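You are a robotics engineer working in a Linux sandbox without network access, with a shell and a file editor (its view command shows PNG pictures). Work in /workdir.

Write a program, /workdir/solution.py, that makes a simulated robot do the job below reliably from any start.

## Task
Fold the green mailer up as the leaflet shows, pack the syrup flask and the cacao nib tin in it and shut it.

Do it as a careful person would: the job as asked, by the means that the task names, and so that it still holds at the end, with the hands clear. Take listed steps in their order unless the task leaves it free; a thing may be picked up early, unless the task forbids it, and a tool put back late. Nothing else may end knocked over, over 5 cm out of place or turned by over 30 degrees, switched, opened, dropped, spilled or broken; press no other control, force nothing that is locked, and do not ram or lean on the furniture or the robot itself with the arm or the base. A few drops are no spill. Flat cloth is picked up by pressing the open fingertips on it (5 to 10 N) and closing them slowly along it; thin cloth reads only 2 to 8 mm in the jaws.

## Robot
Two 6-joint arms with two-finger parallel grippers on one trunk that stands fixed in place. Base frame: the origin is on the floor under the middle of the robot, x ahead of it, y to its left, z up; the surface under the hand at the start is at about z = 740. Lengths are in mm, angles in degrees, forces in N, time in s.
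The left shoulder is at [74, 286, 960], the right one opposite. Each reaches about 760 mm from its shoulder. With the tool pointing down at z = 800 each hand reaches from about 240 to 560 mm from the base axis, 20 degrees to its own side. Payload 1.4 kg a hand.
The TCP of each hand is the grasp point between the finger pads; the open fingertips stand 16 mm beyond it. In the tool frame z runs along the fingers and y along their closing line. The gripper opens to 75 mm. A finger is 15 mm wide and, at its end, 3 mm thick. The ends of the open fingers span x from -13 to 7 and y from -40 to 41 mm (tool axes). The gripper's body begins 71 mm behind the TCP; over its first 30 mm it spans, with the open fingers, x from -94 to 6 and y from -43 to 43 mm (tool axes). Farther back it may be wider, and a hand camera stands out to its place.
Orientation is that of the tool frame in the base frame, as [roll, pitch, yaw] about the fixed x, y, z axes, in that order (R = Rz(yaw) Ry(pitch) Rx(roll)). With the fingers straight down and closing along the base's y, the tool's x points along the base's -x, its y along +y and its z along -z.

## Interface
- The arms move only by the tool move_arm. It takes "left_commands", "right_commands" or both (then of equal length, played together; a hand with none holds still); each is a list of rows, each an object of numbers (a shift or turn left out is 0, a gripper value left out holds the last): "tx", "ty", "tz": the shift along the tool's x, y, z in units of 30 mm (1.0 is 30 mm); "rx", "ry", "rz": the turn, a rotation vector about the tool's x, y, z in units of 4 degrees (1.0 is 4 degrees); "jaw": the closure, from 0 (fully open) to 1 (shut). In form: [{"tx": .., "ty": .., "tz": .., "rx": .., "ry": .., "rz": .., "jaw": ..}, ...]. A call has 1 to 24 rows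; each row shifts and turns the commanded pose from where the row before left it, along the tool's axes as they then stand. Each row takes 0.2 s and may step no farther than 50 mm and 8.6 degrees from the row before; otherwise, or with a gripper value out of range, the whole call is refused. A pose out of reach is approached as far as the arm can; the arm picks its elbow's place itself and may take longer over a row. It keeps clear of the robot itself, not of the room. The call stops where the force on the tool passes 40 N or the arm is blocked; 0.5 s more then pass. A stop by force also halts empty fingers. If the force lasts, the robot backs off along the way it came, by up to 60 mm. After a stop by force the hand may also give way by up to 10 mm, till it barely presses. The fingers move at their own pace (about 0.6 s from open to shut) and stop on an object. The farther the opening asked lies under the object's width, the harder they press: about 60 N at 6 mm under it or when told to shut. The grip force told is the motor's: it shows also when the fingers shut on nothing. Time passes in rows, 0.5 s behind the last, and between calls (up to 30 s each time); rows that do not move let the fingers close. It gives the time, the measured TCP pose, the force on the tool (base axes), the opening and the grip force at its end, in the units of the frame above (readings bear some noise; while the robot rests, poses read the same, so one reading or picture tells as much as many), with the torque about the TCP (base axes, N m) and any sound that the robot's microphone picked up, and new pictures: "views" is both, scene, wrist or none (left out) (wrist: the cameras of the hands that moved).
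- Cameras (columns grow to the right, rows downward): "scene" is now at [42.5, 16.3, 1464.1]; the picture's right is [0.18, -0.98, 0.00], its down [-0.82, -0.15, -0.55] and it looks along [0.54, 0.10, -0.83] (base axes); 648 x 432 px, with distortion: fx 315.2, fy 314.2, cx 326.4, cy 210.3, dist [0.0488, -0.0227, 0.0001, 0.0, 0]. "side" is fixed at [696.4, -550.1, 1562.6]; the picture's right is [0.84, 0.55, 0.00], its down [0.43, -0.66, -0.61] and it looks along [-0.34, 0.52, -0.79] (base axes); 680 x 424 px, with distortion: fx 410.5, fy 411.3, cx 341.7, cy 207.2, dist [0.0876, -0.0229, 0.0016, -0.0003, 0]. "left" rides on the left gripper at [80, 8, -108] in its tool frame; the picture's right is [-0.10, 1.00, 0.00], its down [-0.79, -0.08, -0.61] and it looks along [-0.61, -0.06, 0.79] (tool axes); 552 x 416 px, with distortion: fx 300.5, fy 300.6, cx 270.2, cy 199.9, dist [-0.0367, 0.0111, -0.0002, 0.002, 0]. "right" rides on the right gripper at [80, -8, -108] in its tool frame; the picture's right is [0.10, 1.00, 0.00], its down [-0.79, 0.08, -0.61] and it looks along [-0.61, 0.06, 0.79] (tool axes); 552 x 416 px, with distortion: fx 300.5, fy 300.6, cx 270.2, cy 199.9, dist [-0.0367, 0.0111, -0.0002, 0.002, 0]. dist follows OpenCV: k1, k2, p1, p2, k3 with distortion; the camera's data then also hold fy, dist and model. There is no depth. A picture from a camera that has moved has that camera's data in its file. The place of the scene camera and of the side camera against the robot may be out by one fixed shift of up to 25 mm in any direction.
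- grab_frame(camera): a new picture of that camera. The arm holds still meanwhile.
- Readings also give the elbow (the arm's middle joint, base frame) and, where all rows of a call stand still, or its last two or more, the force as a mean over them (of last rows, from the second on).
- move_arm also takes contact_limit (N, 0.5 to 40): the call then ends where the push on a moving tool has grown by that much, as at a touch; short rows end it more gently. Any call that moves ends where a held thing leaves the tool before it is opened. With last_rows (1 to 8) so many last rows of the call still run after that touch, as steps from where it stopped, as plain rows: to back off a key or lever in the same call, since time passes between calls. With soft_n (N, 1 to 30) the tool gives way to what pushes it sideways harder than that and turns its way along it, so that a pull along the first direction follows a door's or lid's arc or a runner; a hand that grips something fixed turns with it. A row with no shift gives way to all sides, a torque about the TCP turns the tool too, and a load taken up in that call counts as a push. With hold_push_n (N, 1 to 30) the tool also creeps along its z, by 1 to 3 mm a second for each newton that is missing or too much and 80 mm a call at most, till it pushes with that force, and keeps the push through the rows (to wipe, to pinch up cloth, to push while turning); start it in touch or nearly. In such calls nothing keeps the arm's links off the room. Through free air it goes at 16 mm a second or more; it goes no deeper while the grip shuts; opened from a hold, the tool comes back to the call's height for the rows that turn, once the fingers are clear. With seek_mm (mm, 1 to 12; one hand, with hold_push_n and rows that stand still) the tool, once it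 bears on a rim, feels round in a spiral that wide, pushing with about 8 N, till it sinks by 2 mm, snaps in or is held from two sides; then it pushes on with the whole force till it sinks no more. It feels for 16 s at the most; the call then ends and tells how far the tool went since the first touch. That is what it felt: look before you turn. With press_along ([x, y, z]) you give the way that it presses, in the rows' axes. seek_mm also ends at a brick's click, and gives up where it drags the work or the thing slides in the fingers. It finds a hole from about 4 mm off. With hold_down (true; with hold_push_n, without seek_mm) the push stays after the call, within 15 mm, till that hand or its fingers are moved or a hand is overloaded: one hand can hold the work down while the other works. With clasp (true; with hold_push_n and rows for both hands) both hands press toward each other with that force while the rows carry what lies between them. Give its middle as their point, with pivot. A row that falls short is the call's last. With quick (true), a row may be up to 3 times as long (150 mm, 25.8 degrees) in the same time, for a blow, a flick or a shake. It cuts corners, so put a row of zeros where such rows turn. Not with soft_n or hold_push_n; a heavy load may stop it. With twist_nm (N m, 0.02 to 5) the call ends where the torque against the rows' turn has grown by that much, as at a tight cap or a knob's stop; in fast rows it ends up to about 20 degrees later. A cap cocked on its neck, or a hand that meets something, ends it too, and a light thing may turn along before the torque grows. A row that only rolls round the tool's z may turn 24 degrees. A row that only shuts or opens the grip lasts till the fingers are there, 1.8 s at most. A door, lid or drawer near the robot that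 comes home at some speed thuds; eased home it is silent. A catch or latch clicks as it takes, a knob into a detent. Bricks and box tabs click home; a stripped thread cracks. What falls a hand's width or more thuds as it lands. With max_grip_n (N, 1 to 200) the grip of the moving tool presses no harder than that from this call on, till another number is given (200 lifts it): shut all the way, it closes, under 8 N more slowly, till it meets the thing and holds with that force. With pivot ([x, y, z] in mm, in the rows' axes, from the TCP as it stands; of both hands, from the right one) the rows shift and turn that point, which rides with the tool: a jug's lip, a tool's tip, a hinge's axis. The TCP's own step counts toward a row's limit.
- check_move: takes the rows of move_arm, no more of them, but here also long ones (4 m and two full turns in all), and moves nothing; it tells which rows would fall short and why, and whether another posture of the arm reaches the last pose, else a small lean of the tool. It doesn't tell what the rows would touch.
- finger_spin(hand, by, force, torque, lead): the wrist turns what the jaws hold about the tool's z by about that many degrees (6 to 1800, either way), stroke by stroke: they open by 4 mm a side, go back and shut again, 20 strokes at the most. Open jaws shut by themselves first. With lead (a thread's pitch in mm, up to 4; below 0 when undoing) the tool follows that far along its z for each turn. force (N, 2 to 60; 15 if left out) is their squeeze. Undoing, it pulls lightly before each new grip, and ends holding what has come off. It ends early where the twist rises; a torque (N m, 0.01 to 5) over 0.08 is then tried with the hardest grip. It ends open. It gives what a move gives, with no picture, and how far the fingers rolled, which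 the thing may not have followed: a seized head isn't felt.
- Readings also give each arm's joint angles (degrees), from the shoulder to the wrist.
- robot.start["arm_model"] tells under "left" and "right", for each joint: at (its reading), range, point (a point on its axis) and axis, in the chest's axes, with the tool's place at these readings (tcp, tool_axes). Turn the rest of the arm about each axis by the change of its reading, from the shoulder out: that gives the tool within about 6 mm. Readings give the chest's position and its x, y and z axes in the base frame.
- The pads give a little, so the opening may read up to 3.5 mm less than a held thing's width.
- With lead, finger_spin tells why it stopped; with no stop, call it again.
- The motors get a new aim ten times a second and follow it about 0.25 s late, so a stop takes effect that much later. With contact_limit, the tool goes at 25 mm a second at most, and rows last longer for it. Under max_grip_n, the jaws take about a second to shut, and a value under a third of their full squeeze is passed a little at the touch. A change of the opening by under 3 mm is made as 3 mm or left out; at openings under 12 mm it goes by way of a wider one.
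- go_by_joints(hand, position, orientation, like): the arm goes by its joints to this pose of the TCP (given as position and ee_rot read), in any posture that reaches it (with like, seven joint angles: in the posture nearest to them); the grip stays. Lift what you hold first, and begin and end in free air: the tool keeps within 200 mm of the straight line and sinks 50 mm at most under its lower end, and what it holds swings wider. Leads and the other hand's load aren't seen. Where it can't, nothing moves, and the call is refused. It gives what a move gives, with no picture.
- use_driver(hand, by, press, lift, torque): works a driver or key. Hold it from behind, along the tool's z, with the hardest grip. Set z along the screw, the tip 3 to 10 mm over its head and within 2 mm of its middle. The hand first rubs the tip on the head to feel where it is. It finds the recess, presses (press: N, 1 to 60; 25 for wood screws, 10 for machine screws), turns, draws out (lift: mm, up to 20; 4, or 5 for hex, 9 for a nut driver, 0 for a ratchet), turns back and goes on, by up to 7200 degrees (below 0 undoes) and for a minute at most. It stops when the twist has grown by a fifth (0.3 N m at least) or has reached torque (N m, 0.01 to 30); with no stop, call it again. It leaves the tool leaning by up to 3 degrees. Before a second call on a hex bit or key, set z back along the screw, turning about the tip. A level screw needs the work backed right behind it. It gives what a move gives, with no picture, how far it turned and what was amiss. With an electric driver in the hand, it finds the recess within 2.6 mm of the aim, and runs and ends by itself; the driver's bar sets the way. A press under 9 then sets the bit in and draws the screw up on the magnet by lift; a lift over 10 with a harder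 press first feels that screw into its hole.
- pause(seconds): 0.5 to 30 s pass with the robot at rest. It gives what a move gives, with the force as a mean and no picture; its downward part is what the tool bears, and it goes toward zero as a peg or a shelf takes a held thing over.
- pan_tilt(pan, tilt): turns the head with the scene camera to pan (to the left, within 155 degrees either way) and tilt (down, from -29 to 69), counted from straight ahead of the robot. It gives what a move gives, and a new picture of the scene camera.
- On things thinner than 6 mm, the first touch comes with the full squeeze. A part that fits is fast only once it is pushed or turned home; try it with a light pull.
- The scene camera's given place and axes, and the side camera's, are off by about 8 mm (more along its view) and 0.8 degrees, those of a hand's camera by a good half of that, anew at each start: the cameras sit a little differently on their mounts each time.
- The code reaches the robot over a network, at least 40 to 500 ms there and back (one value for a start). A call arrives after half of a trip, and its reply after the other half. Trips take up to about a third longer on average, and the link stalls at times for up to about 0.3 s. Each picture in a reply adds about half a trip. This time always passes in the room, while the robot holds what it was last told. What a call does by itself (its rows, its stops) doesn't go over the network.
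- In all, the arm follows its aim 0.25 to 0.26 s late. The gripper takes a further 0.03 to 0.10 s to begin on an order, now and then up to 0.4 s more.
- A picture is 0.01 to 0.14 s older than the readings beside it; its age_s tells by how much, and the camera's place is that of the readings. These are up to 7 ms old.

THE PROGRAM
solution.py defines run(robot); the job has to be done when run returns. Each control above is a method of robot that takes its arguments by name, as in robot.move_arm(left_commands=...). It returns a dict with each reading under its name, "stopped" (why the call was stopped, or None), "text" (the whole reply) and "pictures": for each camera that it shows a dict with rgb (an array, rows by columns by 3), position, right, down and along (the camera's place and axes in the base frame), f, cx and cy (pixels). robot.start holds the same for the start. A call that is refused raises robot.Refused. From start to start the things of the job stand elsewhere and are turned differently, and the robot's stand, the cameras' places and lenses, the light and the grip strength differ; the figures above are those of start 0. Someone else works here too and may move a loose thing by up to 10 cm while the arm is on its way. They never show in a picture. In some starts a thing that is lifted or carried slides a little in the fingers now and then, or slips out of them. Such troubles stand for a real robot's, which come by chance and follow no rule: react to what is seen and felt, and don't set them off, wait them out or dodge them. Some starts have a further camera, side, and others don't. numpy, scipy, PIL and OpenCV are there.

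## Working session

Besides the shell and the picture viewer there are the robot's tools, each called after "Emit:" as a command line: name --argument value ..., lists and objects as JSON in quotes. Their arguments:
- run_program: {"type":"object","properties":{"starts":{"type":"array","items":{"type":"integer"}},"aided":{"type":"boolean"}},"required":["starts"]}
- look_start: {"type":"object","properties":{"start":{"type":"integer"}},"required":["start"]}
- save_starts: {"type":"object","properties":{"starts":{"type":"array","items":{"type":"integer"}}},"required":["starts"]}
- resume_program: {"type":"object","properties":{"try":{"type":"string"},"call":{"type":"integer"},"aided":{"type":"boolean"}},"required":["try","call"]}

Start 0 reads:
t: 0.0
left_position: [269.3, 43.5, 983.8]
left_ee_rot: [-179.4, 0.0, 179.9]
left_ft_force: [0.2, -0.1, 0.0]
left_ft_torque: [0.03, 0.01, -0.01]
left_opening: 74.9
left_grasp_force: 0.1
left_joint angles: [45.2, 19.2, 0.0, 81.2, 79.2, 89.6, 45.0]
left_elbow: [135.0, 224.0, 1209.0]
right_position: [222.5, -505.8, 981.5]
right_ee_rot: [-179.1, -0.1, 179.9]
right_ft_force: [0.2, -0.3, -1.0]
right_ft_torque: [-0.02, -0.03, -0.01]
right_opening: 74.9
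right_grasp_force: 0.0
right_joint angles: [-44.5, 3.6, 0.0, 100.5, 75.3, 90.7, -44.4]
right_elbow: [86.1, -326.0, 1223.1]
chest position: [0.0, 0.1, 959.9]
chest axes: [[1.0, 0.0, 0.0], [0.0, 1.0, 0.0], [0.0, 0.0, 1.0]]
head pan, tilt: [10.4, 56.6]
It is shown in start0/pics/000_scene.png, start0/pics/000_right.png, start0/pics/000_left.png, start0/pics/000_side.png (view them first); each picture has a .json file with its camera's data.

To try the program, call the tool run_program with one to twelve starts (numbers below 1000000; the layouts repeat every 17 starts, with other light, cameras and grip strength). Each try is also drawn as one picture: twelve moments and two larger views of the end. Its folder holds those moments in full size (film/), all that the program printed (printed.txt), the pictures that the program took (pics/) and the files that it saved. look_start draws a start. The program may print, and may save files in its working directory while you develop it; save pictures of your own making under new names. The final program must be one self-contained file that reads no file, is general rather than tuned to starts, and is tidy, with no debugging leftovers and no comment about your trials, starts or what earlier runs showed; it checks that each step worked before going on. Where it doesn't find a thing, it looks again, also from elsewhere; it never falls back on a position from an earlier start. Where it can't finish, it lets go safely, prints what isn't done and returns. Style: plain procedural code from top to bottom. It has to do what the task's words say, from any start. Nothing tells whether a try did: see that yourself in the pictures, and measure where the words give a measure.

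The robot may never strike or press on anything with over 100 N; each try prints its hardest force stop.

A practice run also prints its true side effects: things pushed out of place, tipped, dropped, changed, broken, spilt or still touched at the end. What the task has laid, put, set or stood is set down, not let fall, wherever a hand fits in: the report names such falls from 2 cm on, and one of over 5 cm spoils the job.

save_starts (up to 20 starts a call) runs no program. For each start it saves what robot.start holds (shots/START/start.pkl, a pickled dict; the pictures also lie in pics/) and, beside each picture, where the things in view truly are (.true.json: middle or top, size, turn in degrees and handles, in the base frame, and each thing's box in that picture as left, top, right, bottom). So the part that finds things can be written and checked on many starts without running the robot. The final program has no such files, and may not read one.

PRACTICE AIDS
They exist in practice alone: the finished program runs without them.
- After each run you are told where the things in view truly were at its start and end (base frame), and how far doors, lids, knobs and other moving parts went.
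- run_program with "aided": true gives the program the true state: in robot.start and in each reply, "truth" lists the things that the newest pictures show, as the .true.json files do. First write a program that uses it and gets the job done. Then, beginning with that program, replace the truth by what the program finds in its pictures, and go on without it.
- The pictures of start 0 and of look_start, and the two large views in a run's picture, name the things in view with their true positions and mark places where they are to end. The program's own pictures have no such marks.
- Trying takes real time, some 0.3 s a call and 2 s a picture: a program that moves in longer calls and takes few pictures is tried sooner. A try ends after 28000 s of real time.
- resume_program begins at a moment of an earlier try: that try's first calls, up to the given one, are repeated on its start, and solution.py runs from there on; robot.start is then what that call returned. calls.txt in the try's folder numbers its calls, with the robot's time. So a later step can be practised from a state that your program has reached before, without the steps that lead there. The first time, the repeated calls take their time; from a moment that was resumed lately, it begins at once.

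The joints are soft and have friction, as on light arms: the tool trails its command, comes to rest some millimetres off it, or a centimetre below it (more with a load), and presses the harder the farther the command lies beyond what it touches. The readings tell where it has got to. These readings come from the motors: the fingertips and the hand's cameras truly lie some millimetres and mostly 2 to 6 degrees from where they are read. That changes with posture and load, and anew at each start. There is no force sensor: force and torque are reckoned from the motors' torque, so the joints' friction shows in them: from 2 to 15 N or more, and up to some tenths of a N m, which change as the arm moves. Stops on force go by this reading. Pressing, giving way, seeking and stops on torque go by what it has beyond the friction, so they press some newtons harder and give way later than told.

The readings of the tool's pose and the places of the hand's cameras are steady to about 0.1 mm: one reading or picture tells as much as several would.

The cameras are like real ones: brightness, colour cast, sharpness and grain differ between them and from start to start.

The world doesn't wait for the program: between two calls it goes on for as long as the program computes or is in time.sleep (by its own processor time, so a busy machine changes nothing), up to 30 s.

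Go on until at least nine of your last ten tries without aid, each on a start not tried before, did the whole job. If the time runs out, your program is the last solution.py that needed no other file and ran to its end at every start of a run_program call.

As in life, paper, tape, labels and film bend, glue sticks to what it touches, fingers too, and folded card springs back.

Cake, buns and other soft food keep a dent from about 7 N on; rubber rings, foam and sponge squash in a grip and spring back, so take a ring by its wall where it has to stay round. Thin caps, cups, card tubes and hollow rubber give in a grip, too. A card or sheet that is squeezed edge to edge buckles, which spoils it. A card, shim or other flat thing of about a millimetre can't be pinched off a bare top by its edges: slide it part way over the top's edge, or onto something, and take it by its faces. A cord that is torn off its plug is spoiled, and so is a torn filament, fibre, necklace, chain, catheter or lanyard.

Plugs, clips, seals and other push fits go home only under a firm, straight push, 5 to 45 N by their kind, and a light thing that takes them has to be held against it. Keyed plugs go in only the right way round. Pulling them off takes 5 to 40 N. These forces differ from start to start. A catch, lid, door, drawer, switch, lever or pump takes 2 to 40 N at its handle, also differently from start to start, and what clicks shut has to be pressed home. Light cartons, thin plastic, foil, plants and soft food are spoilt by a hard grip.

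```bash
cd /workdir && ls -laR . | head -60 && nproc && free -g && python3 -c "import numpy, scipy, cv2, PIL; print(numpy.__version__, scipy.__version__, cv2.__version__, PIL.__version__)"
```

```text
.:
total 16
drwxr-xr-x  4 agent agent 4096 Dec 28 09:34 .
drwxr-xr-x 22 root  root  4096 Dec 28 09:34 ..
drwxr-xr-x  2 agent agent 4096 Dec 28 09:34 pics
drwxr-xr-x  3 agent agent 4096 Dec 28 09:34 start0

./pics:
total 8
drwxr-xr-x 2 agent agent 4096 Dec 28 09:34 .
drwxr-xr-x 4 agent agent 4096 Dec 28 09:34 ..

./start0:
total 12
drwxr-xr-x 3 agent agent 4096 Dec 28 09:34 .
drwxr-xr-x 4 agent agent 4096 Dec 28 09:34 ..
drwxr-xr-x 2 agent agent 4096 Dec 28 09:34 pics

./start0/pics:
total 1580
drwxr-xr-x 2 agent agent   4096 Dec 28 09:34 .
drwxr-xr-x 3 agent agent   4096 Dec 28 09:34 ..
-rw-r--r-- 1 agent agent    273 Jan  1  1970 000_left.json
-rw-r--r-- 1 agent agent 360921 Jan  1  1970 000_left.png
-rw-r--r-- 1 agent agent    276 Jan  1  1970 000_right.json
-rw-r--r-- 1 agent agent 296170 Jan  1  1970 000_right.png
-rw-r--r-- 1 agent agent    268 Jan  1  1970 000_scene.json
-rw-r--r-- 1 agent agent 441054 Jan  1  1970 000_scene.png
-rw-r--r-- 1 agent agent    275 Jan  1  1970 000_side.json
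-rw-r--r-- 1 agent agent 487368 Jan  1  1970 000_side.png
2
               total        used        free      shared  buff/cache   available
Mem:               3           0           3           0           0           3
Swap:              0           0           0
2.3.5 1.16.1 4.12.0 12.3.0
```

View /workdir/start0/pics/000_scene.png

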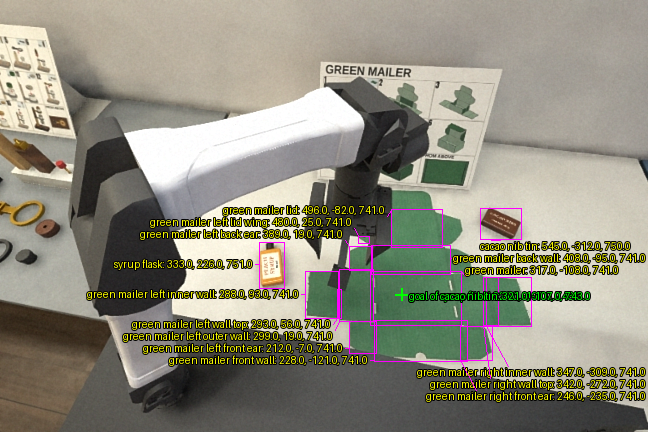

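View /workdir/start0/pics/000_side.png

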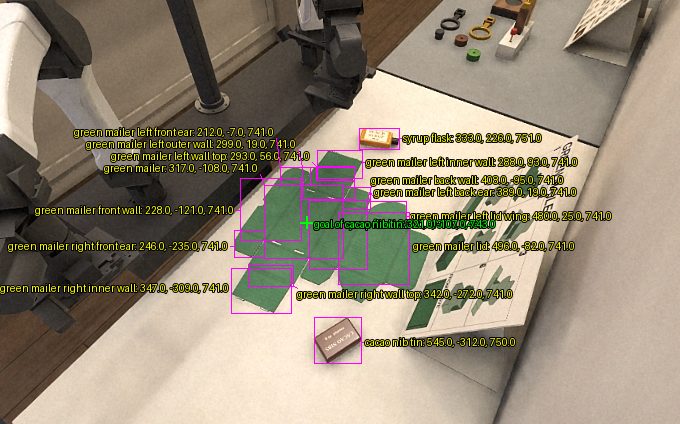

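View /workdir/start0/pics/000_left.png

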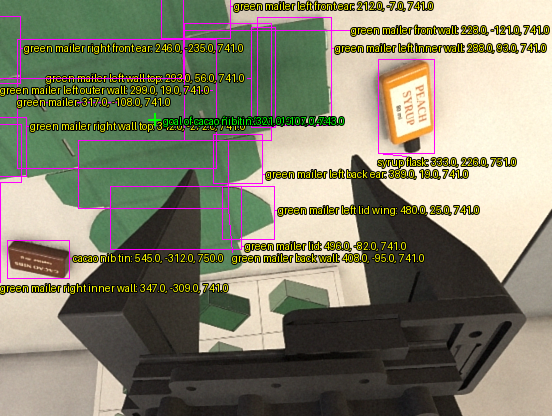

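View /workdir/start0/pics/000_right.png

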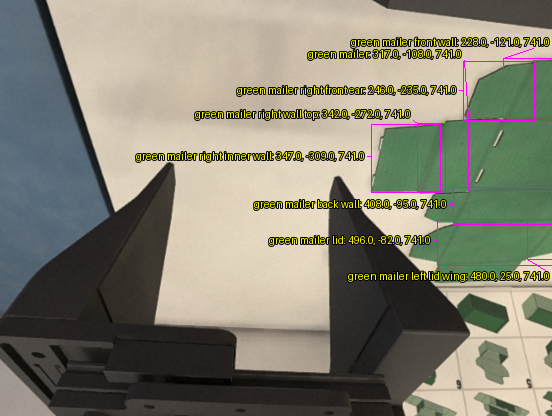

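Emit:
save_starts --starts '[0,1,2,3,4,5,6,7,8,9,10,11,12,13,14,15,16]'

```text
shots/0: start.pkl, pics/000_scene.true.json, pics/000_right.true.json, pics/000_left.true.json, pics/000_side.true.json
shots/1: start.pkl, pics/000_scene.true.json, pics/000_right.true.json, pics/000_left.true.json, pics/000_side.true.json
shots/2: start.pkl, pics/000_scene.true.json, pics/000_right.true.json, pics/000_left.true.json, pics/000_side.true.json
shots/3: start.pkl, pics/000_scene.true.json, pics/000_right.true.json, pics/000_left.true.json, pics/000_side.true.json
shots/4: start.pkl, pics/000_scene.true.json, pics/000_right.true.json, pics/000_left.true.json, pics/000_side.true.json
shots/5: start.pkl, pics/000_scene.true.json, pics/000_right.true.json, pics/000_left.true.json, pics/000_side.true.json
shots/6: start.pkl, pics/000_scene.true.json, pics/000_right.true.json, pics/000_left.true.json, pics/000_side.true.json
shots/7: start.pkl, pics/000_scene.true.json, pics/000_right.true.json, pics/000_left.true.json, pics/000_side.true.json
shots/8: start.pkl, pics/000_scene.true.json, pics/000_right.true.json, pics/000_left.true.json, pics/000_side.true.json
shots/9: start.pkl, pics/000_scene.true.json, pics/000_right.true.json, pics/000_left.true.json, pics/000_side.true.json
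shots/10: start.pkl, pics/000_scene.true.json, pics/000_right.true.json, pics/000_left.true.json, pics/000_side.true.json
shots/11: start.pkl, pics/000_scene.true.json, pics/000_right.true.json, pics/000_left.true.json, pics/000_side.true.json
shots/12: start.pkl, pics/000_scene.true.json, pics/000_right.true.json, pics/000_left.true.json, pics/000_side.true.json
shots/13: start.pkl, pics/000_scene.true.json, pics/000_right.true.json, pics/000_left.true.json, pics/000_side.true.json
shots/14: start.pkl, pics/000_scene.true.json, pics/000_right.true.json, pics/000_left.true.json, pics/000_side.true.json
shots/15: start.pkl, pics/000_scene.true.json, pics/000_right.true.json, pics/000_left.true.json, pics/000_side.true.json
shots/16: start.pkl, pics/000_scene.true.json, pics/000_right.true.json, pics/000_left.true.json, pics/000_side.true.json
```

```bash
cd /workdir && cat start0/pics/*.json; ls -R shots | head -40
```

```text
{"position": [189.7, 52.5, 1092.3], "right": [0.1004, 0.9949, -0.0081], "down": [0.786, -0.0742, 0.6138], "along": [0.6102, -0.068, -0.7894], "f": 300.5, "cx": 270.2, "cy": 199.9, "fy": 300.6, "dist": [-0.0367, 0.0111, -0.0002, 0.002, 0], "model": "radial", "age_s": 0.037}{"position": [142.3, -511.5, 1089.3], "right": [-0.0947, 0.9954, -0.0143], "down": [0.7873, 0.0837, 0.6109], "along": [0.6093, 0.0466, -0.7915], "f": 300.5, "cx": 270.2, "cy": 199.9, "fy": 300.6, "dist": [-0.0367, 0.0111, -0.0002, 0.002, 0], "model": "radial", "age_s": 0.034}{"position": [42.5, 16.3, 1464.1], "right": [0.1809, -0.9835, 0.0], "down": [-0.8207, -0.1509, -0.551], "along": [0.5419, 0.0997, -0.8345], "f": 315.2, "cx": 326.4, "cy": 210.3, "fy": 314.2, "dist": [0.0488, -0.0227, 0.0001, 0.0, 0], "model": "radial", "age_s": 0.054}{"position": [696.4, -550.1, 1562.6], "right":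 [0.8379, 0.5458, 0.0], "down": [0.4305, -0.6609, -0.6147], "along": [-0.3355, 0.5151, -0.7888], "f": 410.5, "cx": 341.7, "cy": 207.2, "fy": 411.3, "dist": [0.0876, -0.0229, 0.0016, -0.0003, 0], "model": "radial", "age_s": 0.087}shots:
0
1
10
11
12
13
14
15
16
2
3
4
5
6
7
8
9

shots/0:
pics
start.pkl

shots/0/pics:
000_left.json
000_left.png
000_left.true.json
000_right.json
000_right.png
000_right.true.json
000_scene.json
000_scene.png
000_scene.true.json
000_side.json
000_side.png
000_side.true.json

shots/1:
pics
start.pkl
```

```bash
cd /workdir && cat shots/0/pics/000_scene.true.json; echo; python3 -c "
import pickle
s=pickle.load(open('shots/0/start.pkl','rb'))
for k,v in s.items():
    if k=='pictures':
        for c,p in v.items(): print(c,{a:(b if a!='rgb' else b.shape) for a,b in p.items()})
    else: print(k,repr(v))
"
```

```text
{"time_s": 0.0, "things": [{"name": "green mailer", "centre": [317.0, -108.0, 741.0], "size": [186.0, 113.0, 3.0], "yaw": -82.0, "tilt": 0, "foot_top_z": [740.0, 743.0], "box": [370, 271, 461, 325]}, {"name": "syrup flask", "centre": [333.0, 226.0, 751.0], "size": [108.0, 52.0, 22.0], "yaw": 20.0, "tilt": 0, "foot_top_z": [740.0, 762.0], "box": [259, 242, 284, 288]}, {"name": "green mailer inside", "top": [321.0, -107.0, 743.0], "size": [142.0, 86.0], "yaw": -82.0}, {"name": "cacao nib tin", "centre": [545.0, -312.0, 750.0], "size": [80.0, 52.0, 20.0], "yaw": -115.0, "tilt": 0, "foot_top_z": [740.0, 760.0], "box": [480, 208, 521, 239]}, {"name": "green mailer left wall top", "centre": [293.0, 56.0, 741.0], "moves": "turns", "axis": [0.99, 0.15, 0.0], "pivot": [294.0, 52.0, 741.0], "now": 0.0, "shut_open": [90.0, 0.0], "box": [337, 289, 341, 318]}, {"name": "green mailer left outer wall", "centre": [299.0, 19.0, 741.0], "moves": "turns",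 "axis": [0.99, 0.15, 0.0], "pivot": [304.0, -16.0, 741.0], "now": -0.0, "shut_open": [90.0, 0.0], "box": [339, 269, 373, 321]}, {"name": "green mailer left inner wall", "centre": [288.0, 93.0, 741.0], "handles": [[284.0, 119.0, 741.0]], "moves": "turns", "axis": [0.99, 0.15, 0.0], "pivot": [293.0, 59.0, 741.0], "now": 0.0, "shut_open": [90.0, 0.0], "box": [305, 271, 338, 318]}, {"name": "green mailer left front ear", "centre": [212.0, -7.0, 741.0], "handles": [[213.0, 12.0, 741.0]], "moves": "turns", "axis": [0.99, 0.15, 0.0], "pivot": [214.0, -33.0, 741.0], "now": -0.0, "shut_open": [90.0, 0.0], "box": [349, 321, 376, 353]}, {"name": "green mailer left back ear", "centre": [389.0, 19.0, 741.0], "handles": [[383.0, 37.0, 741.0]], "moves": "turns", "axis": [0.99, 0.15, 0.0], "pivot": [395.0, -6.0, 741.0], "now": 0.0, "shut_open": [90.0, 0.0], "box": [349, 246, 372, 270]}, {"name": "green mailer front wall", "centre": [228.0, -121.0, 741.0], "moves": "turns", "axis": [-0.15, 0.99, 0.0], "pivot": [262.0, -116.0, 741.0], "now": 0.0, "shut_open": [90.0, 0.0], "box": [374, 320, 467, 361]}, {"name": "green mailer back wall", "centre": [408.0, -95.0, 741.0], "moves": "turns", "axis": [0.15, -0.99, 0.0], "pivot": [373.0, -100.0, 741.0], "now": -0.0, "shut_open": [90.0, 0.0], "box": [371, 245, 450, 274]}, {"name": "green mailer left lid wing", "centre": [480.0, 25.0, 741.0], "handles": [[487.0, 52.0, 741.0]], "moves": "turns", "axis": [0.99, 0.15, 0.0], "pivot": [482.0, -1.0, 741.0], "now": 0.0, "shut_open": [90.0, 0.0], "box": [358, 236, 369, 243]}, {"name": "green mailer right inner wall", "centre": [347.0, -309.0, 741.0], "handles": [[351.0, -335.0, 741.0]], "moves": "turns", "axis": [-0.99, -0.15, 0.0], "pivot": [342.0, -275.0, 741.0], "now": 0.0, "shut_open": [90.0, 0.0], "box":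 [486, 277, 531, 326]}, {"name": "green mailer lid", "centre": [496.0, -82.0, 741.0], "moves": "turns", "axis": [0.15, -0.99, 0.0], "pivot": [442.0, -90.0, 741.0], "now": -0.0, "shut_open": [90.0, 0.0], "box": [391, 209, 442, 247]}, {"name": "green mailer right wall top", "centre": [342.0, -272.0, 741.0], "moves": "turns", "axis": [-0.99, -0.15, 0.0], "pivot": [341.0, -269.0, 741.0], "now": 0.0, "shut_open": [90.0, 0.0], "box": [483, 277, 498, 325]}, {"name": "green mailer right front ear", "centre": [246.0, -235.0, 741.0], "handles": [[252.0, -254.0, 741.0]], "moves": "turns", "axis": [-0.99, -0.15, 0.0], "pivot": [240.0, -210.0, 741.0], "now": -0.0, "shut_open": [90.0, 0.0], "box": [460, 326, 492, 360]}]}
stopped None
text 't: 0.0\nleft_position: [269.3, 43.5, 983.8]\nleft_ee_rot: [-179.4, 0.0, 179.9]\nleft_ft_force: [0.2, -0.1, 0.0]\nleft_ft_torque: [0.03, 0.01, -0.01]\nleft_opening: 74.9\nleft_grasp_force: 0.1\nleft_joint angles: [45.2, 19.2, 0.0, 81.2, 79.2, 89.6, 45.0]\nleft_elbow: [135.0, 224.0, 1209.0]\nright_position: [222.5, -505.8, 981.5]\nright_ee_rot: [-179.1, -0.1, 179.9]\nright_ft_force: [0.2, -0.3, -1.0]\nright_ft_torque: [-0.02, -0.03, -0.01]\nright_opening: 74.9\nright_grasp_force: 0.0\nright_joint angles: [-44.5, 3.6, 0.0, 100.5, 75.3, 90.7, -44.4]\nright_elbow: [86.1, -326.0, 1223.1]\nchest position: [0.0, 0.1, 959.9]\nchest axes: [[1.0, 0.0, 0.0], [0.0, 1.0, 0.0], [0.0, 0.0, 1.0]]\nhead pan, tilt: [10.4, 56.6]'
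t 0.0
left_position [269.3, 43.5, 983.8]
left_ee_rot [-179.4, 0.0, 179.9]
left_ft_force [0.2, -0.1, 0.0]
left_ft_torque [0.03, 0.01, -0.01]
left_opening 74.9
left_grasp_force 0.1
left_joint angles [45.2, 19.2, 0.0, 81.2, 79.2, 89.6, 45.0]
left_elbow [135.0, 224.0, 1209.0]
right_position [222.5, -505.8, 981.5]
right_ee_rot [-179.1, -0.1, 179.9]
right_ft_force [0.2, -0.3, -1.0]
right_ft_torque [-0.02, -0.03, -0.01]
right_opening 74.9
right_grasp_force 0.0
right_joint angles [-44.5, 3.6, 0.0, 100.5, 75.3, 90.7, -44.4]
right_elbow [86.1, -326.0, 1223.1]
chest position [0.0, 0.1, 959.9]
chest axes [[1.0, 0.0, 0.0], [0.0, 1.0, 0.0], [0.0, 0.0, 1.0]]
head pan, tilt [10.4, 56.6]
scene {'position': array([  42.5,   16.3, 1464.1]), 'right': array([ 0.1809, -0.9835,  0.    ]), 'down': array([-0.8207, -0.1509, -0.551 ]), 'along': array([ 0.5419,  0.0997, -0.8345]), 'f': 315.2, 'cx': 326.4, 'cy': 210.3, 'fy': 314.2, 'dist': array([ 0.0488, -0.0227,  0.0001,  0.    ,  0.    ]), 'model': 'radial', 'age_s': 0.054, 'rgb': (432, 648, 3)}
right {'position': array([ 142.3, -511.5, 1089.3]), 'right': array([-0.0947,  0.9954, -0.0143]), 'down': array([0.7873, 0.0837, 0.6109]), 'along': array([ 0.6093,  0.0466, -0.7915]), 'f': 300.5, 'cx': 270.2, 'cy': 199.9, 'fy': 300.6, 'dist': array([-0.0367,  0.0111, -0.0002,  0.002 ,  0.    ]), 'model': 'radial', 'age_s': 0.034, 'rgb': (416, 552, 3)}
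left {'position': array([ 189.7,   52.5, 1092.3]), 'right': array([ 0.1004,  0.9949, -0.0081]), 'down': array([ 0.786 , -0.0742,  0.6138]), 'along': array([ 0.6102, -0.068 , -0.7894]), 'f': 300.5, 'cx': 270.2, 'cy': 199.9, 'fy': 300.6, 'dist': array([-0.0367,  0.0111, -0.0002,  0.002 ,  0.    ]), 'model': 'radial', 'age_s': 0.037, 'rgb': (416, 552, 3)}
side {'position': array([ 696.4, -550.1, 1562.6]), 'right': array([0.8379, 0.5458, 0.    ]), 'down': array([ 0.4305, -0.6609, -0.6147]), 'along': array([-0.3355,  0.5151, -0.7888]), 'f': 410.5, 'cx': 341.7, 'cy': 207.2, 'fy': 411.3, 'dist': array([ 0.0876, -0.0229,  0.0016, -0.0003,  0.    ]), 'model': 'radial', 'age_s': 0.087, 'rgb': (424, 680, 3)}
arm_model {'left': {'at': [45.18, 19.24, 0.0, 81.19, 79.16, 89.58, 45.04], 'range': [[-148.0, 173.0], [-88.0, 118.0], [0.0, 0.0], [2.0, 175.0], [-88.0, 88.0], [2.0, 178.0], [-118.0, 118.0]], 'point': [[60.0, 300.0, -40.9], [74.1, 285.8, 0.0], [74.1, 285.8, 0.0], [135.4, 224.1, 249.3], [312.9, 45.5, 263.9], [341.1, 17.1, 190.2], [313.3, 44.8, 154.6]], 'axis': [[0.0, 0.0, -1.0], [0.7093, 0.7049, 0.0], [0.0, 0.0, 0.0], [0.7093, 0.7049, 0.0], [0.7093, 0.7049, 0.0], [0.7049, -0.7093, 0.0073], [0.0001, 0.0104, 0.9999]], 'slides': [False, False, False, False, False, False, False], 'tcp': [269.3, 43.5, 23.7], 'tool_axes': [[-1.0, 0.0025, 0.0001], [0.0025, 0.9999, -0.0104], [-0.0001, -0.0104, -0.9999]]}, 'right': {'at': [-44.54, 3.64, 0.0, 100.51, 75.26, 90.72, -44.42], 'range': [[-148.0, 173.0], [-88.0, 118.0], [0.0, 0.0], [2.0, 175.0], [-88.0, 88.0], [2.0, 178.0], [-118.0, 118.0]], 'point': [[60.0, -300.0, -40.9], [74.3, -314.0, 0.0], [74.3, -314.0, 0.0], [86.2, -325.8, 263.5], [266.0, -502.7, 261.7], [294.7, -531.0, 188.1], [266.5, -503.8, 152.4]], 'axis': [[0.0, 0.0, 1.0], [0.7014,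 0.7127, 0.0], [0.0, 0.0, 0.0], [0.7014, 0.7127, 0.0], [0.7014, 0.7127, 0.0], [-0.7127, 0.7014, -0.0102], [-0.0015, -0.016, -0.9999]], 'slides': [False, False, False, False, False, False, False], 'tcp': [222.3, -505.8, 21.5], 'tool_axes': [[-1.0, 0.0023, 0.0015], [0.0023, 0.9999, -0.016], [-0.0015, -0.016, -0.9999]]}}
```

```bash
cd /workdir && mkdir -p v && python3 -c "
import cv2,numpy as np
ims=[cv2.imread(f'shots/{i}/pics/000_scene.png') for i in range(17)]
print([i.shape for i in ims])
ims=[cv2.resize(i,(648,432)) for i in ims]
ims.append(ims[0]*0)
for k in range(2):
    cv2.imwrite(f'v/m{k}.png',np.vstack([np.hstack(ims[k*9+r*3:k*9+r*3+3]) for r in range(3)]))
"
```

```text
[(432, 648, 3), (432, 648, 3), (432, 648, 3), (432, 648, 3), (432, 648, 3), (432, 648, 3), (432, 648, 3), (432, 648, 3), (432, 648, 3), (432, 648, 3), (432, 648, 3), (432, 648, 3), (432, 648, 3), (432, 648, 3), (432, 648, 3), (432, 648, 3), (432, 648, 3)]
```

View /workdir/v/m0.png

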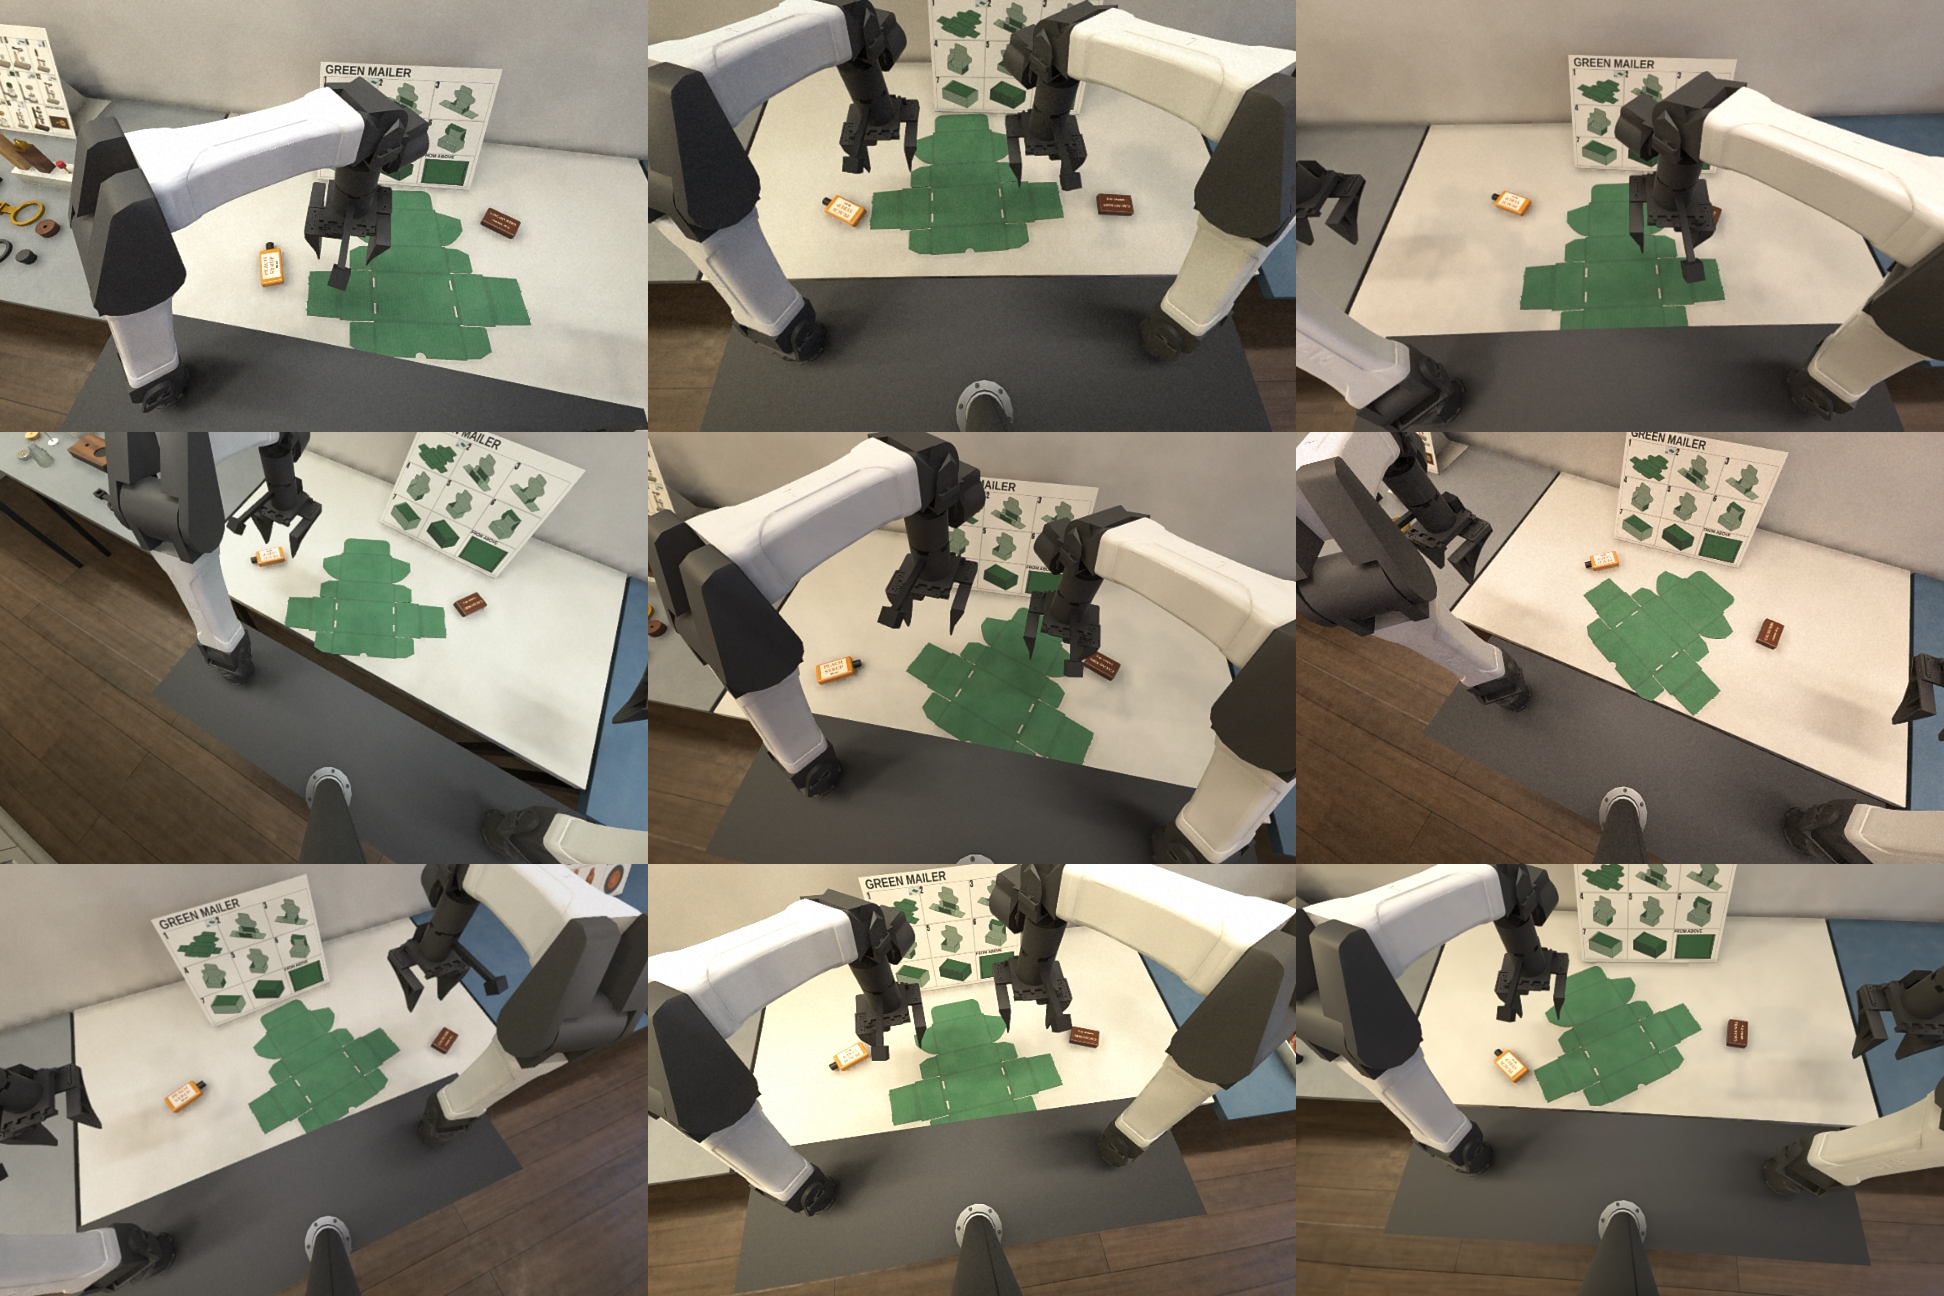

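View /workdir/v/m1.png

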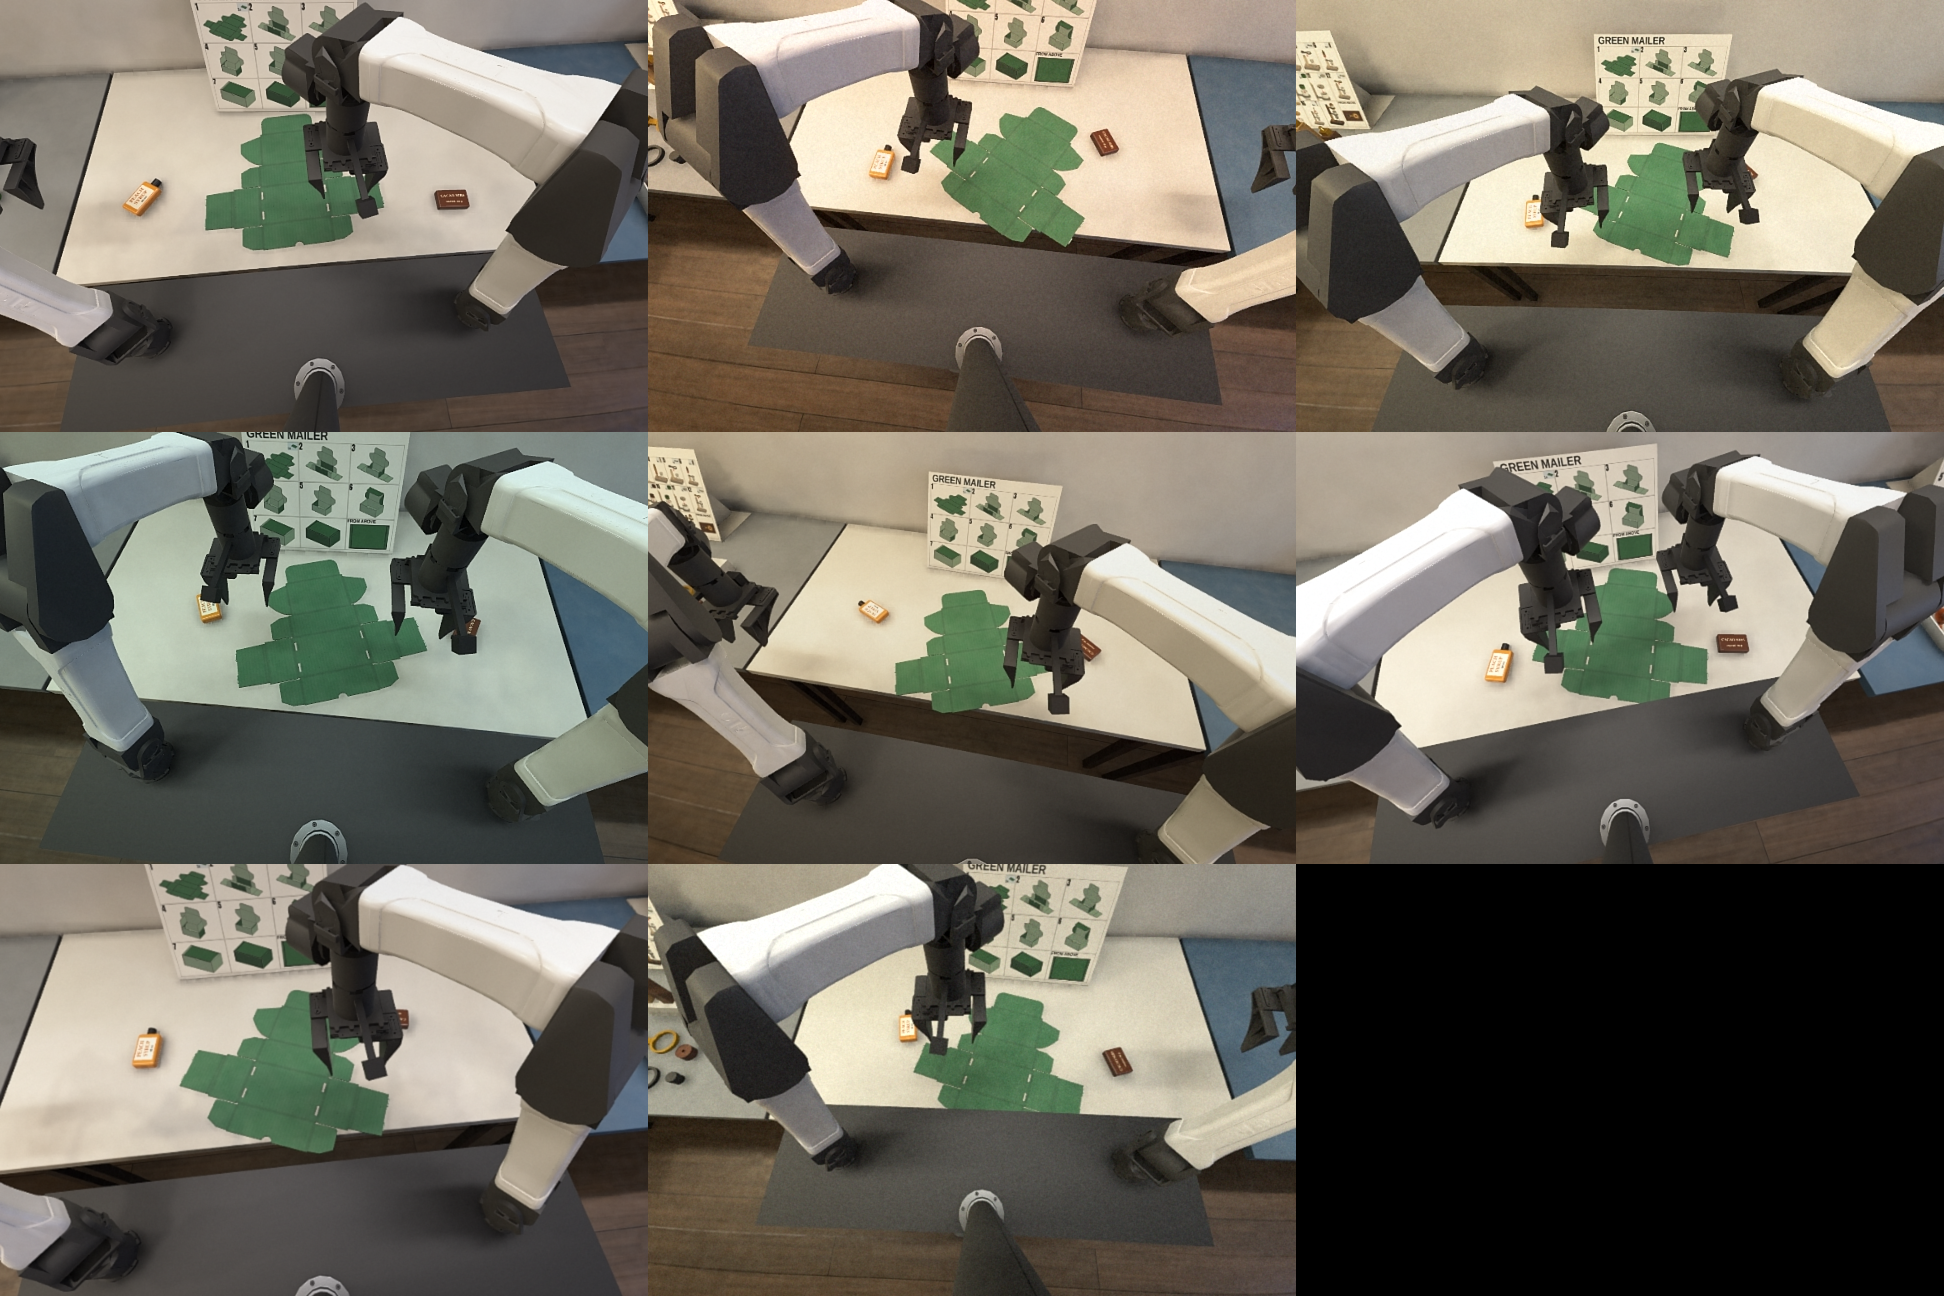

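```bash
cd /workdir && cat > truth.py <<'E'
import json,glob,pickle,numpy as np
def truth(i):
    d={}
    for f in glob.glob(f'shots/{i}/pics/*.true.json'):
        for t in json.load(open(f))['things']: d.setdefault(t['name'],t)
    return d
def start(i): return pickle.load(open(f'shots/{i}/start.pkl','rb'))
if __name__=='__main__':
  names=set()
  for i in range(17):
    d=truth(i); s=start(i); names|=set(d)
    m=d['green mailer']; f=d['syrup flask']; t=d['cacao nib tin']
    print(i,m['centre'],m['size'],m['yaw'],'| F',f['centre'],f['size'],f['yaw'],'| T',t['centre'],t['size'],t['yaw'],'| chest',s['chest position'],s['left_position'],s['right_position'],list(s['pictures']), s['pictures']['scene']['position'])
  print(names)
  d=truth(3)
  for k,v in d.items(): print({a:b for a,b in v.items() if a!='box'})
E
python3 truth.py
```

```text
0 [317.0, -108.0, 741.0] [186.0, 113.0, 3.0] -82.0 | F [333.0, 226.0, 751.0] [108.0, 52.0, 22.0] 20.0 | T [545.0, -312.0, 750.0] [80.0, 52.0, 20.0] -115.0 | chest [0.0, 0.1, 959.9] [269.3, 43.5, 983.8] [222.5, -505.8, 981.5] ['scene', 'right', 'left', 'side'] [  42.5   16.3 1464.1]
1 [377.0, 31.0, 741.0] [186.0, 113.0, 3.0] -87.0 | F [363.0, 335.0, 751.0] [108.0, 52.0, 22.0] 62.0 | T [369.0, -333.0, 750.0] [80.0, 52.0, 20.0] 85.0 | chest [-0.1, -0.1, 960.0] [355.7, 170.7, 950.6] [319.4, -101.6, 950.9] ['scene', 'right', 'left', 'side'] [ 3.1800e+01 -5.0000e-01  1.4534e+03]
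2 [287.0, 2.0, 741.0] [186.0, 113.0, 3.0] -89.0 | F [522.0, 306.0, 751.0] [108.0, 52.0, 22.0] 67.0 | T [456.0, -232.0, 750.0] [80.0, 52.0, 20.0] -27.0 | chest [-0.1, 0.0, 959.9] [318.9, 538.9, 950.9] [262.8, -72.8, 997.7] ['scene', 'right', 'left', 'side'] [  40.9   -2.1 1461.1]
3 [391.0, 127.0, 741.0] [186.0, 113.0, 3.0] -64.0 | F [421.0, 501.0, 751.0] [108.0, 52.0, 22.0] 136.0 | T [582.0, -126.0, 750.0] [80.0, 52.0, 20.0] 146.0 | chest [0.1, -0.1, 960.0] [349.0, 365.3, 950.0] [303.6, -389.4, 987.8] ['scene', 'right', 'left', 'side'] [  13.6   34.4 1447.1]
4 [297.0, 15.0, 741.0] [186.0, 113.0, 3.0] -111.0 | F [303.0, 419.0, 751.0] [108.0, 52.0, 22.0] -60.0 | T [442.0, -244.0, 750.0] [80.0, 52.0, 20.0] 65.0 | chest [-0.1, -0.1, 960.2] [309.8, 137.6, 1024.5] [325.9, -74.0, 950.4] ['scene', 'right', 'left', 'side'] [  36.9   16.7 1459. ]
5 [353.0, 101.0, 741.0] [186.0, 113.0, 3.0] -117.0 | F [548.0, 334.0, 751.0] [108.0, 52.0, 22.0] 128.0 | T [501.0, -212.0, 750.0] [80.0, 52.0, 20.0] -6.0 | chest [-0.1, 0.1, 959.9] [226.4, 498.6, 995.8] [288.9, -422.1, 948.7] ['scene', 'right', 'left', 'side'] [  21.4   29.5 1450.3]
6 [321.0, -153.0, 741.0] [186.0, 113.0, 3.0] -79.0 | F [413.0, 235.0, 751.0] [108.0, 52.0, 22.0] -71.0 | T [292.0, -533.0, 750.0] [80.0, 52.0, 20.0] -60.0 | chest [0.1, -0.0, 959.9] [310.8, 368.3, 949.2] [296.7, -367.9, 1009.3] ['scene', 'right', 'left', 'side'] [  21.6  -28.4 1450.2]
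7 [277.0, -43.0, 741.0] [186.0, 113.0, 3.0] -84.0 | F [414.0, 305.0, 751.0] [108.0, 52.0, 22.0] 117.0 | T [386.0, -382.0, 750.0] [80.0, 52.0, 20.0] 68.0 | chest [-0.0, -0.1, 960.0] [316.6, 106.7, 951.0] [301.4, -144.5, 997.0] ['scene', 'right', 'left', 'side'] [  26.7   -9.4 1450.1]
8 [375.0, 32.0, 741.0] [186.0, 113.0, 3.0] -60.0 | F [312.0, 325.0, 751.0] [108.0, 52.0, 22.0] 49.0 | T [437.0, -292.0, 750.0] [80.0, 52.0, 20.0] -7.0 | chest [-0.1, 0.1, 960.0] [345.8, 193.0, 951.9] [274.2, -451.3, 977.7] ['scene', 'right', 'left', 'side'] [  23.1    4.4 1447.4]
9 [372.0, 40.0, 741.0] [186.0, 113.0, 3.0] -87.0 | F [417.0, 437.0, 751.0] [108.0, 52.0, 22.0] -33.0 | T [338.0, -378.0, 750.0] [80.0, 52.0, 20.0] -93.0 | chest [0.0, 0.0, 960.1] [303.5, 551.9, 951.0] [266.5, -70.9, 995.6] ['scene', 'right', 'left', 'side'] [  25.    -4.9 1448.7]
10 [376.0, -27.0, 741.0] [186.0, 113.0, 3.0] -122.0 | F [402.0, 324.0, 751.0] [108.0, 52.0, 22.0] -4.0 | T [541.0, -316.0, 750.0] [80.0, 52.0, 20.0] -157.0 | chest [0.0, -0.1, 960.0] [307.9, 129.2, 950.7] [318.0, -534.0, 952.0] ['scene', 'right', 'left', 'side'] [  22.3    8.4 1447.1]
11 [455.0, -57.0, 741.0] [186.0, 113.0, 3.0] -110.0 | F [457.0, 288.0, 751.0] [108.0, 52.0, 22.0] 9.0 | T [624.0, -358.0, 750.0] [80.0, 52.0, 20.0] -148.0 | chest [-0.0, -0.1, 959.8] [311.1, 118.5, 950.8] [357.7, -165.7, 950.7] ['scene', 'right', 'left', 'side'] [  41.2    2.1 1461.4]
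12 [361.0, 14.0, 741.0] [186.0, 113.0, 3.0] -73.0 | F [465.0, 357.0, 751.0] [108.0, 52.0, 22.0] 25.0 | T [449.0, -325.0, 750.0] [80.0, 52.0, 20.0] 157.0 | chest [-0.1, 0.1, 959.8] [353.0, 179.6, 951.6] [300.7, -144.8, 977.1] ['scene', 'right', 'left', 'side'] [  34.6    7.6 1455.9]
13 [423.0, 70.0, 741.0] [186.0, 113.0, 3.0] -70.0 | F [560.0, 445.0, 751.0] [108.0, 52.0, 22.0] 65.0 | T [539.0, -237.0, 750.0] [80.0, 52.0, 20.0] 50.0 | chest [0.1, 0.1, 959.8] [285.5, 571.1, 951.2] [268.2, -51.4, 1004.7] ['scene', 'right', 'left', 'side'] [  40.8   15.7 1462.4]
14 [329.0, -63.0, 741.0] [186.0, 113.0, 3.0] -109.0 | F [365.0, 256.0, 751.0] [108.0, 52.0, 22.0] -16.0 | T [299.0, -372.0, 750.0] [80.0, 52.0, 20.0] -102.0 | chest [-0.3, 0.1, 959.9] [268.4, 45.2, 1004.7] [329.1, -218.4, 951.0] ['scene', 'right', 'left', 'side'] [  29.   -15.5 1452.5]
15 [365.0, 48.0, 741.0] [186.0, 113.0, 3.0] -111.0 | F [509.0, 366.0, 751.0] [108.0, 52.0, 22.0] -3.0 | T [536.0, -238.0, 750.0] [80.0, 52.0, 20.0] 80.0 | chest [-0.0, -0.1, 960.0] [296.7, 557.8, 951.8] [267.7, -64.5, 994.4] ['scene', 'right', 'left', 'side'] [  34.7   -7.9 1456. ]
16 [284.0, -37.0, 741.0] [186.0, 113.0, 3.0] -105.0 | F [445.0, 237.0, 751.0] [108.0, 52.0, 22.0] 8.0 | T [347.0, -378.0, 750.0] [80.0, 52.0, 20.0] 17.0 | chest [0.1, -0.1, 960.1] [264.8, 63.5, 1004.1] [293.1, -563.7, 952.7] ['scene', 'right', 'left', 'side'] [  23.4    3.  1447.5]
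{'syrup flask', 'green mailer left lid wing', 'cacao nib tin', 'green mailer right inner wall', 'green mailer back wall', 'green mailer left front ear', 'green mailer left inner wall', 'green mailer right wall top', 'green mailer right lid wing', 'green mailer left back ear', 'green mailer', 'green mailer inside', 'green mailer right back ear', 'green mailer left outer wall', 'green mailer right front ear', 'green mailer lid', 'green mailer front wall', 'green mailer tuck flap', 'green mailer right outer wall', 'green mailer left wall top'}
{'name': 'green mailer', 'centre': [391.0, 127.0, 741.0], 'size': [186.0, 113.0, 3.0], 'yaw': -64.0, 'tilt': 0, 'foot_top_z': [740.0, 743.0]}
{'name': 'syrup flask', 'centre': [421.0, 501.0, 751.0], 'size': [108.0, 52.0, 22.0], 'yaw': 136.0, 'tilt': 0, 'foot_top_z': [740.0, 762.0]}
{'name': 'green mailer inside', 'top': [395.0, 129.0, 743.0], 'size': [142.0, 86.0], 'yaw': -64.0}
{'name': 'cacao nib tin', 'centre': [582.0, -126.0, 750.0], 'size': [80.0, 52.0, 20.0], 'yaw': 146.0, 'tilt': 0, 'foot_top_z': [740.0, 760.0]}
{'name': 'green mailer left inner wall', 'centre': [303.0, 310.0, 741.0], 'handles': [[292.0, 334.0, 741.0]], 'moves': 'turns', 'axis': [0.9, 0.43, 0.0], 'pivot': [318.0, 280.0, 741.0], 'now': 0.0, 'shut_open': [90.0, 0.0]}
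{'name': 'green mailer left wall top', 'centre': [319.0, 277.0, 741.0], 'moves': 'turns', 'axis': [0.9, 0.43, 0.0], 'pivot': [321.0, 274.0, 741.0], 'now': 0.0, 'shut_open': [90.0, 0.0]}
{'name': 'green mailer left back ear', 'centre': [422.0, 270.0, 741.0], 'handles': [[410.0, 286.0, 741.0]], 'moves': 'turns', 'axis': [0.9, 0.43, 0.0], 'pivot': [435.0, 248.0, 741.0], 'now': 0.0, 'shut_open': [90.0, 0.0]}
{'name': 'green mailer left outer wall', 'centre': [336.0, 243.0, 741.0], 'moves': 'turns', 'axis': [0.9, 0.43, 0.0], 'pivot': [351.0, 212.0, 741.0], 'now': -0.0, 'shut_open': [90.0, 0.0]}
{'name': 'green mailer left lid wing', 'centre': [507.0, 303.0, 741.0], 'handles': [[505.0, 331.0, 741.0]], 'moves': 'turns', 'axis': [0.9, 0.43, 0.0], 'pivot': [517.0, 279.0, 741.0], 'now': 0.0, 'shut_open': [90.0, 0.0]}
{'name': 'green mailer left front ear', 'centre': [261.0, 192.0, 741.0], 'handles': [[256.0, 211.0, 741.0]], 'moves': 'turns', 'axis': [0.9, 0.43, 0.0], 'pivot': [270.0, 169.0, 741.0], 'now': -0.0, 'shut_open': [90.0, 0.0]}
{'name': 'green mailer back wall', 'centre': [474.0, 167.0, 741.0], 'moves': 'turns', 'axis': [0.43, -0.9, 0.0], 'pivot': [442.0, 152.0, 741.0], 'now': -0.0, 'shut_open': [90.0, 0.0]}
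{'name': 'green mailer lid', 'centre': [554.0, 206.0, 741.0], 'moves': 'turns', 'axis': [0.43, -0.9, 0.0], 'pivot': [504.0, 182.0, 741.0], 'now': -0.0, 'shut_open': [90.0, 0.0]}
{'name': 'green mailer front wall', 'centre': [310.0, 88.0, 741.0], 'moves': 'turns', 'axis': [-0.43, 0.9, 0.0], 'pivot': [340.0, 103.0, 741.0], 'now': 0.0, 'shut_open': [90.0, 0.0]}
{'name': 'green mailer tuck flap', 'centre': [631.0, 243.0, 741.0], 'handles': [[652.0, 253.0, 741.0]], 'moves': 'turns', 'axis': [0.43, -0.9, 0.0], 'pivot': [603.0, 230.0, 741.0], 'now': -0.0, 'shut_open': [90.0, 0.0]}
{'name': 'green mailer right back ear', 'centre': [522.0, 63.0, 741.0], 'handles': [[527.0, 44.0, 741.0]], 'moves': 'turns', 'axis': [-0.9, -0.43, 0.0], 'pivot': [513.0, 86.0, 741.0], 'now': 0.0, 'shut_open': [90.0, 0.0]}
{'name': 'green mailer right lid wing', 'centre': [601.0, 109.0, 741.0], 'handles': [[622.0, 90.0, 741.0]], 'moves': 'turns', 'axis': [-0.9, -0.43, 0.0], 'pivot': [588.0, 131.0, 741.0], 'now': 0.0, 'shut_open': [90.0, 0.0]}
```

```bash
cd /workdir && python3 -c "
import cv2,numpy as np
a=cv2.imread('shots/5/pics/000_scene.png')[0:150,300:510]
b=cv2.imread('shots/6/pics/000_scene.png')[0:170,140:340]
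a=cv2.resize(a,None,fx=5,fy=5,interpolation=cv2.INTER_CUBIC)
cv2.imwrite('v/a.png',a)
ims=[cv2.imread(f'shots/{i}/pics/000_side.png') for i in range(9)]
cv2.imwrite(f'v/m0.png',np.vstack([np.hstack(ims[r*3:r*3+3]) for r in range(3)]))
"
```

```text
(no output)
```

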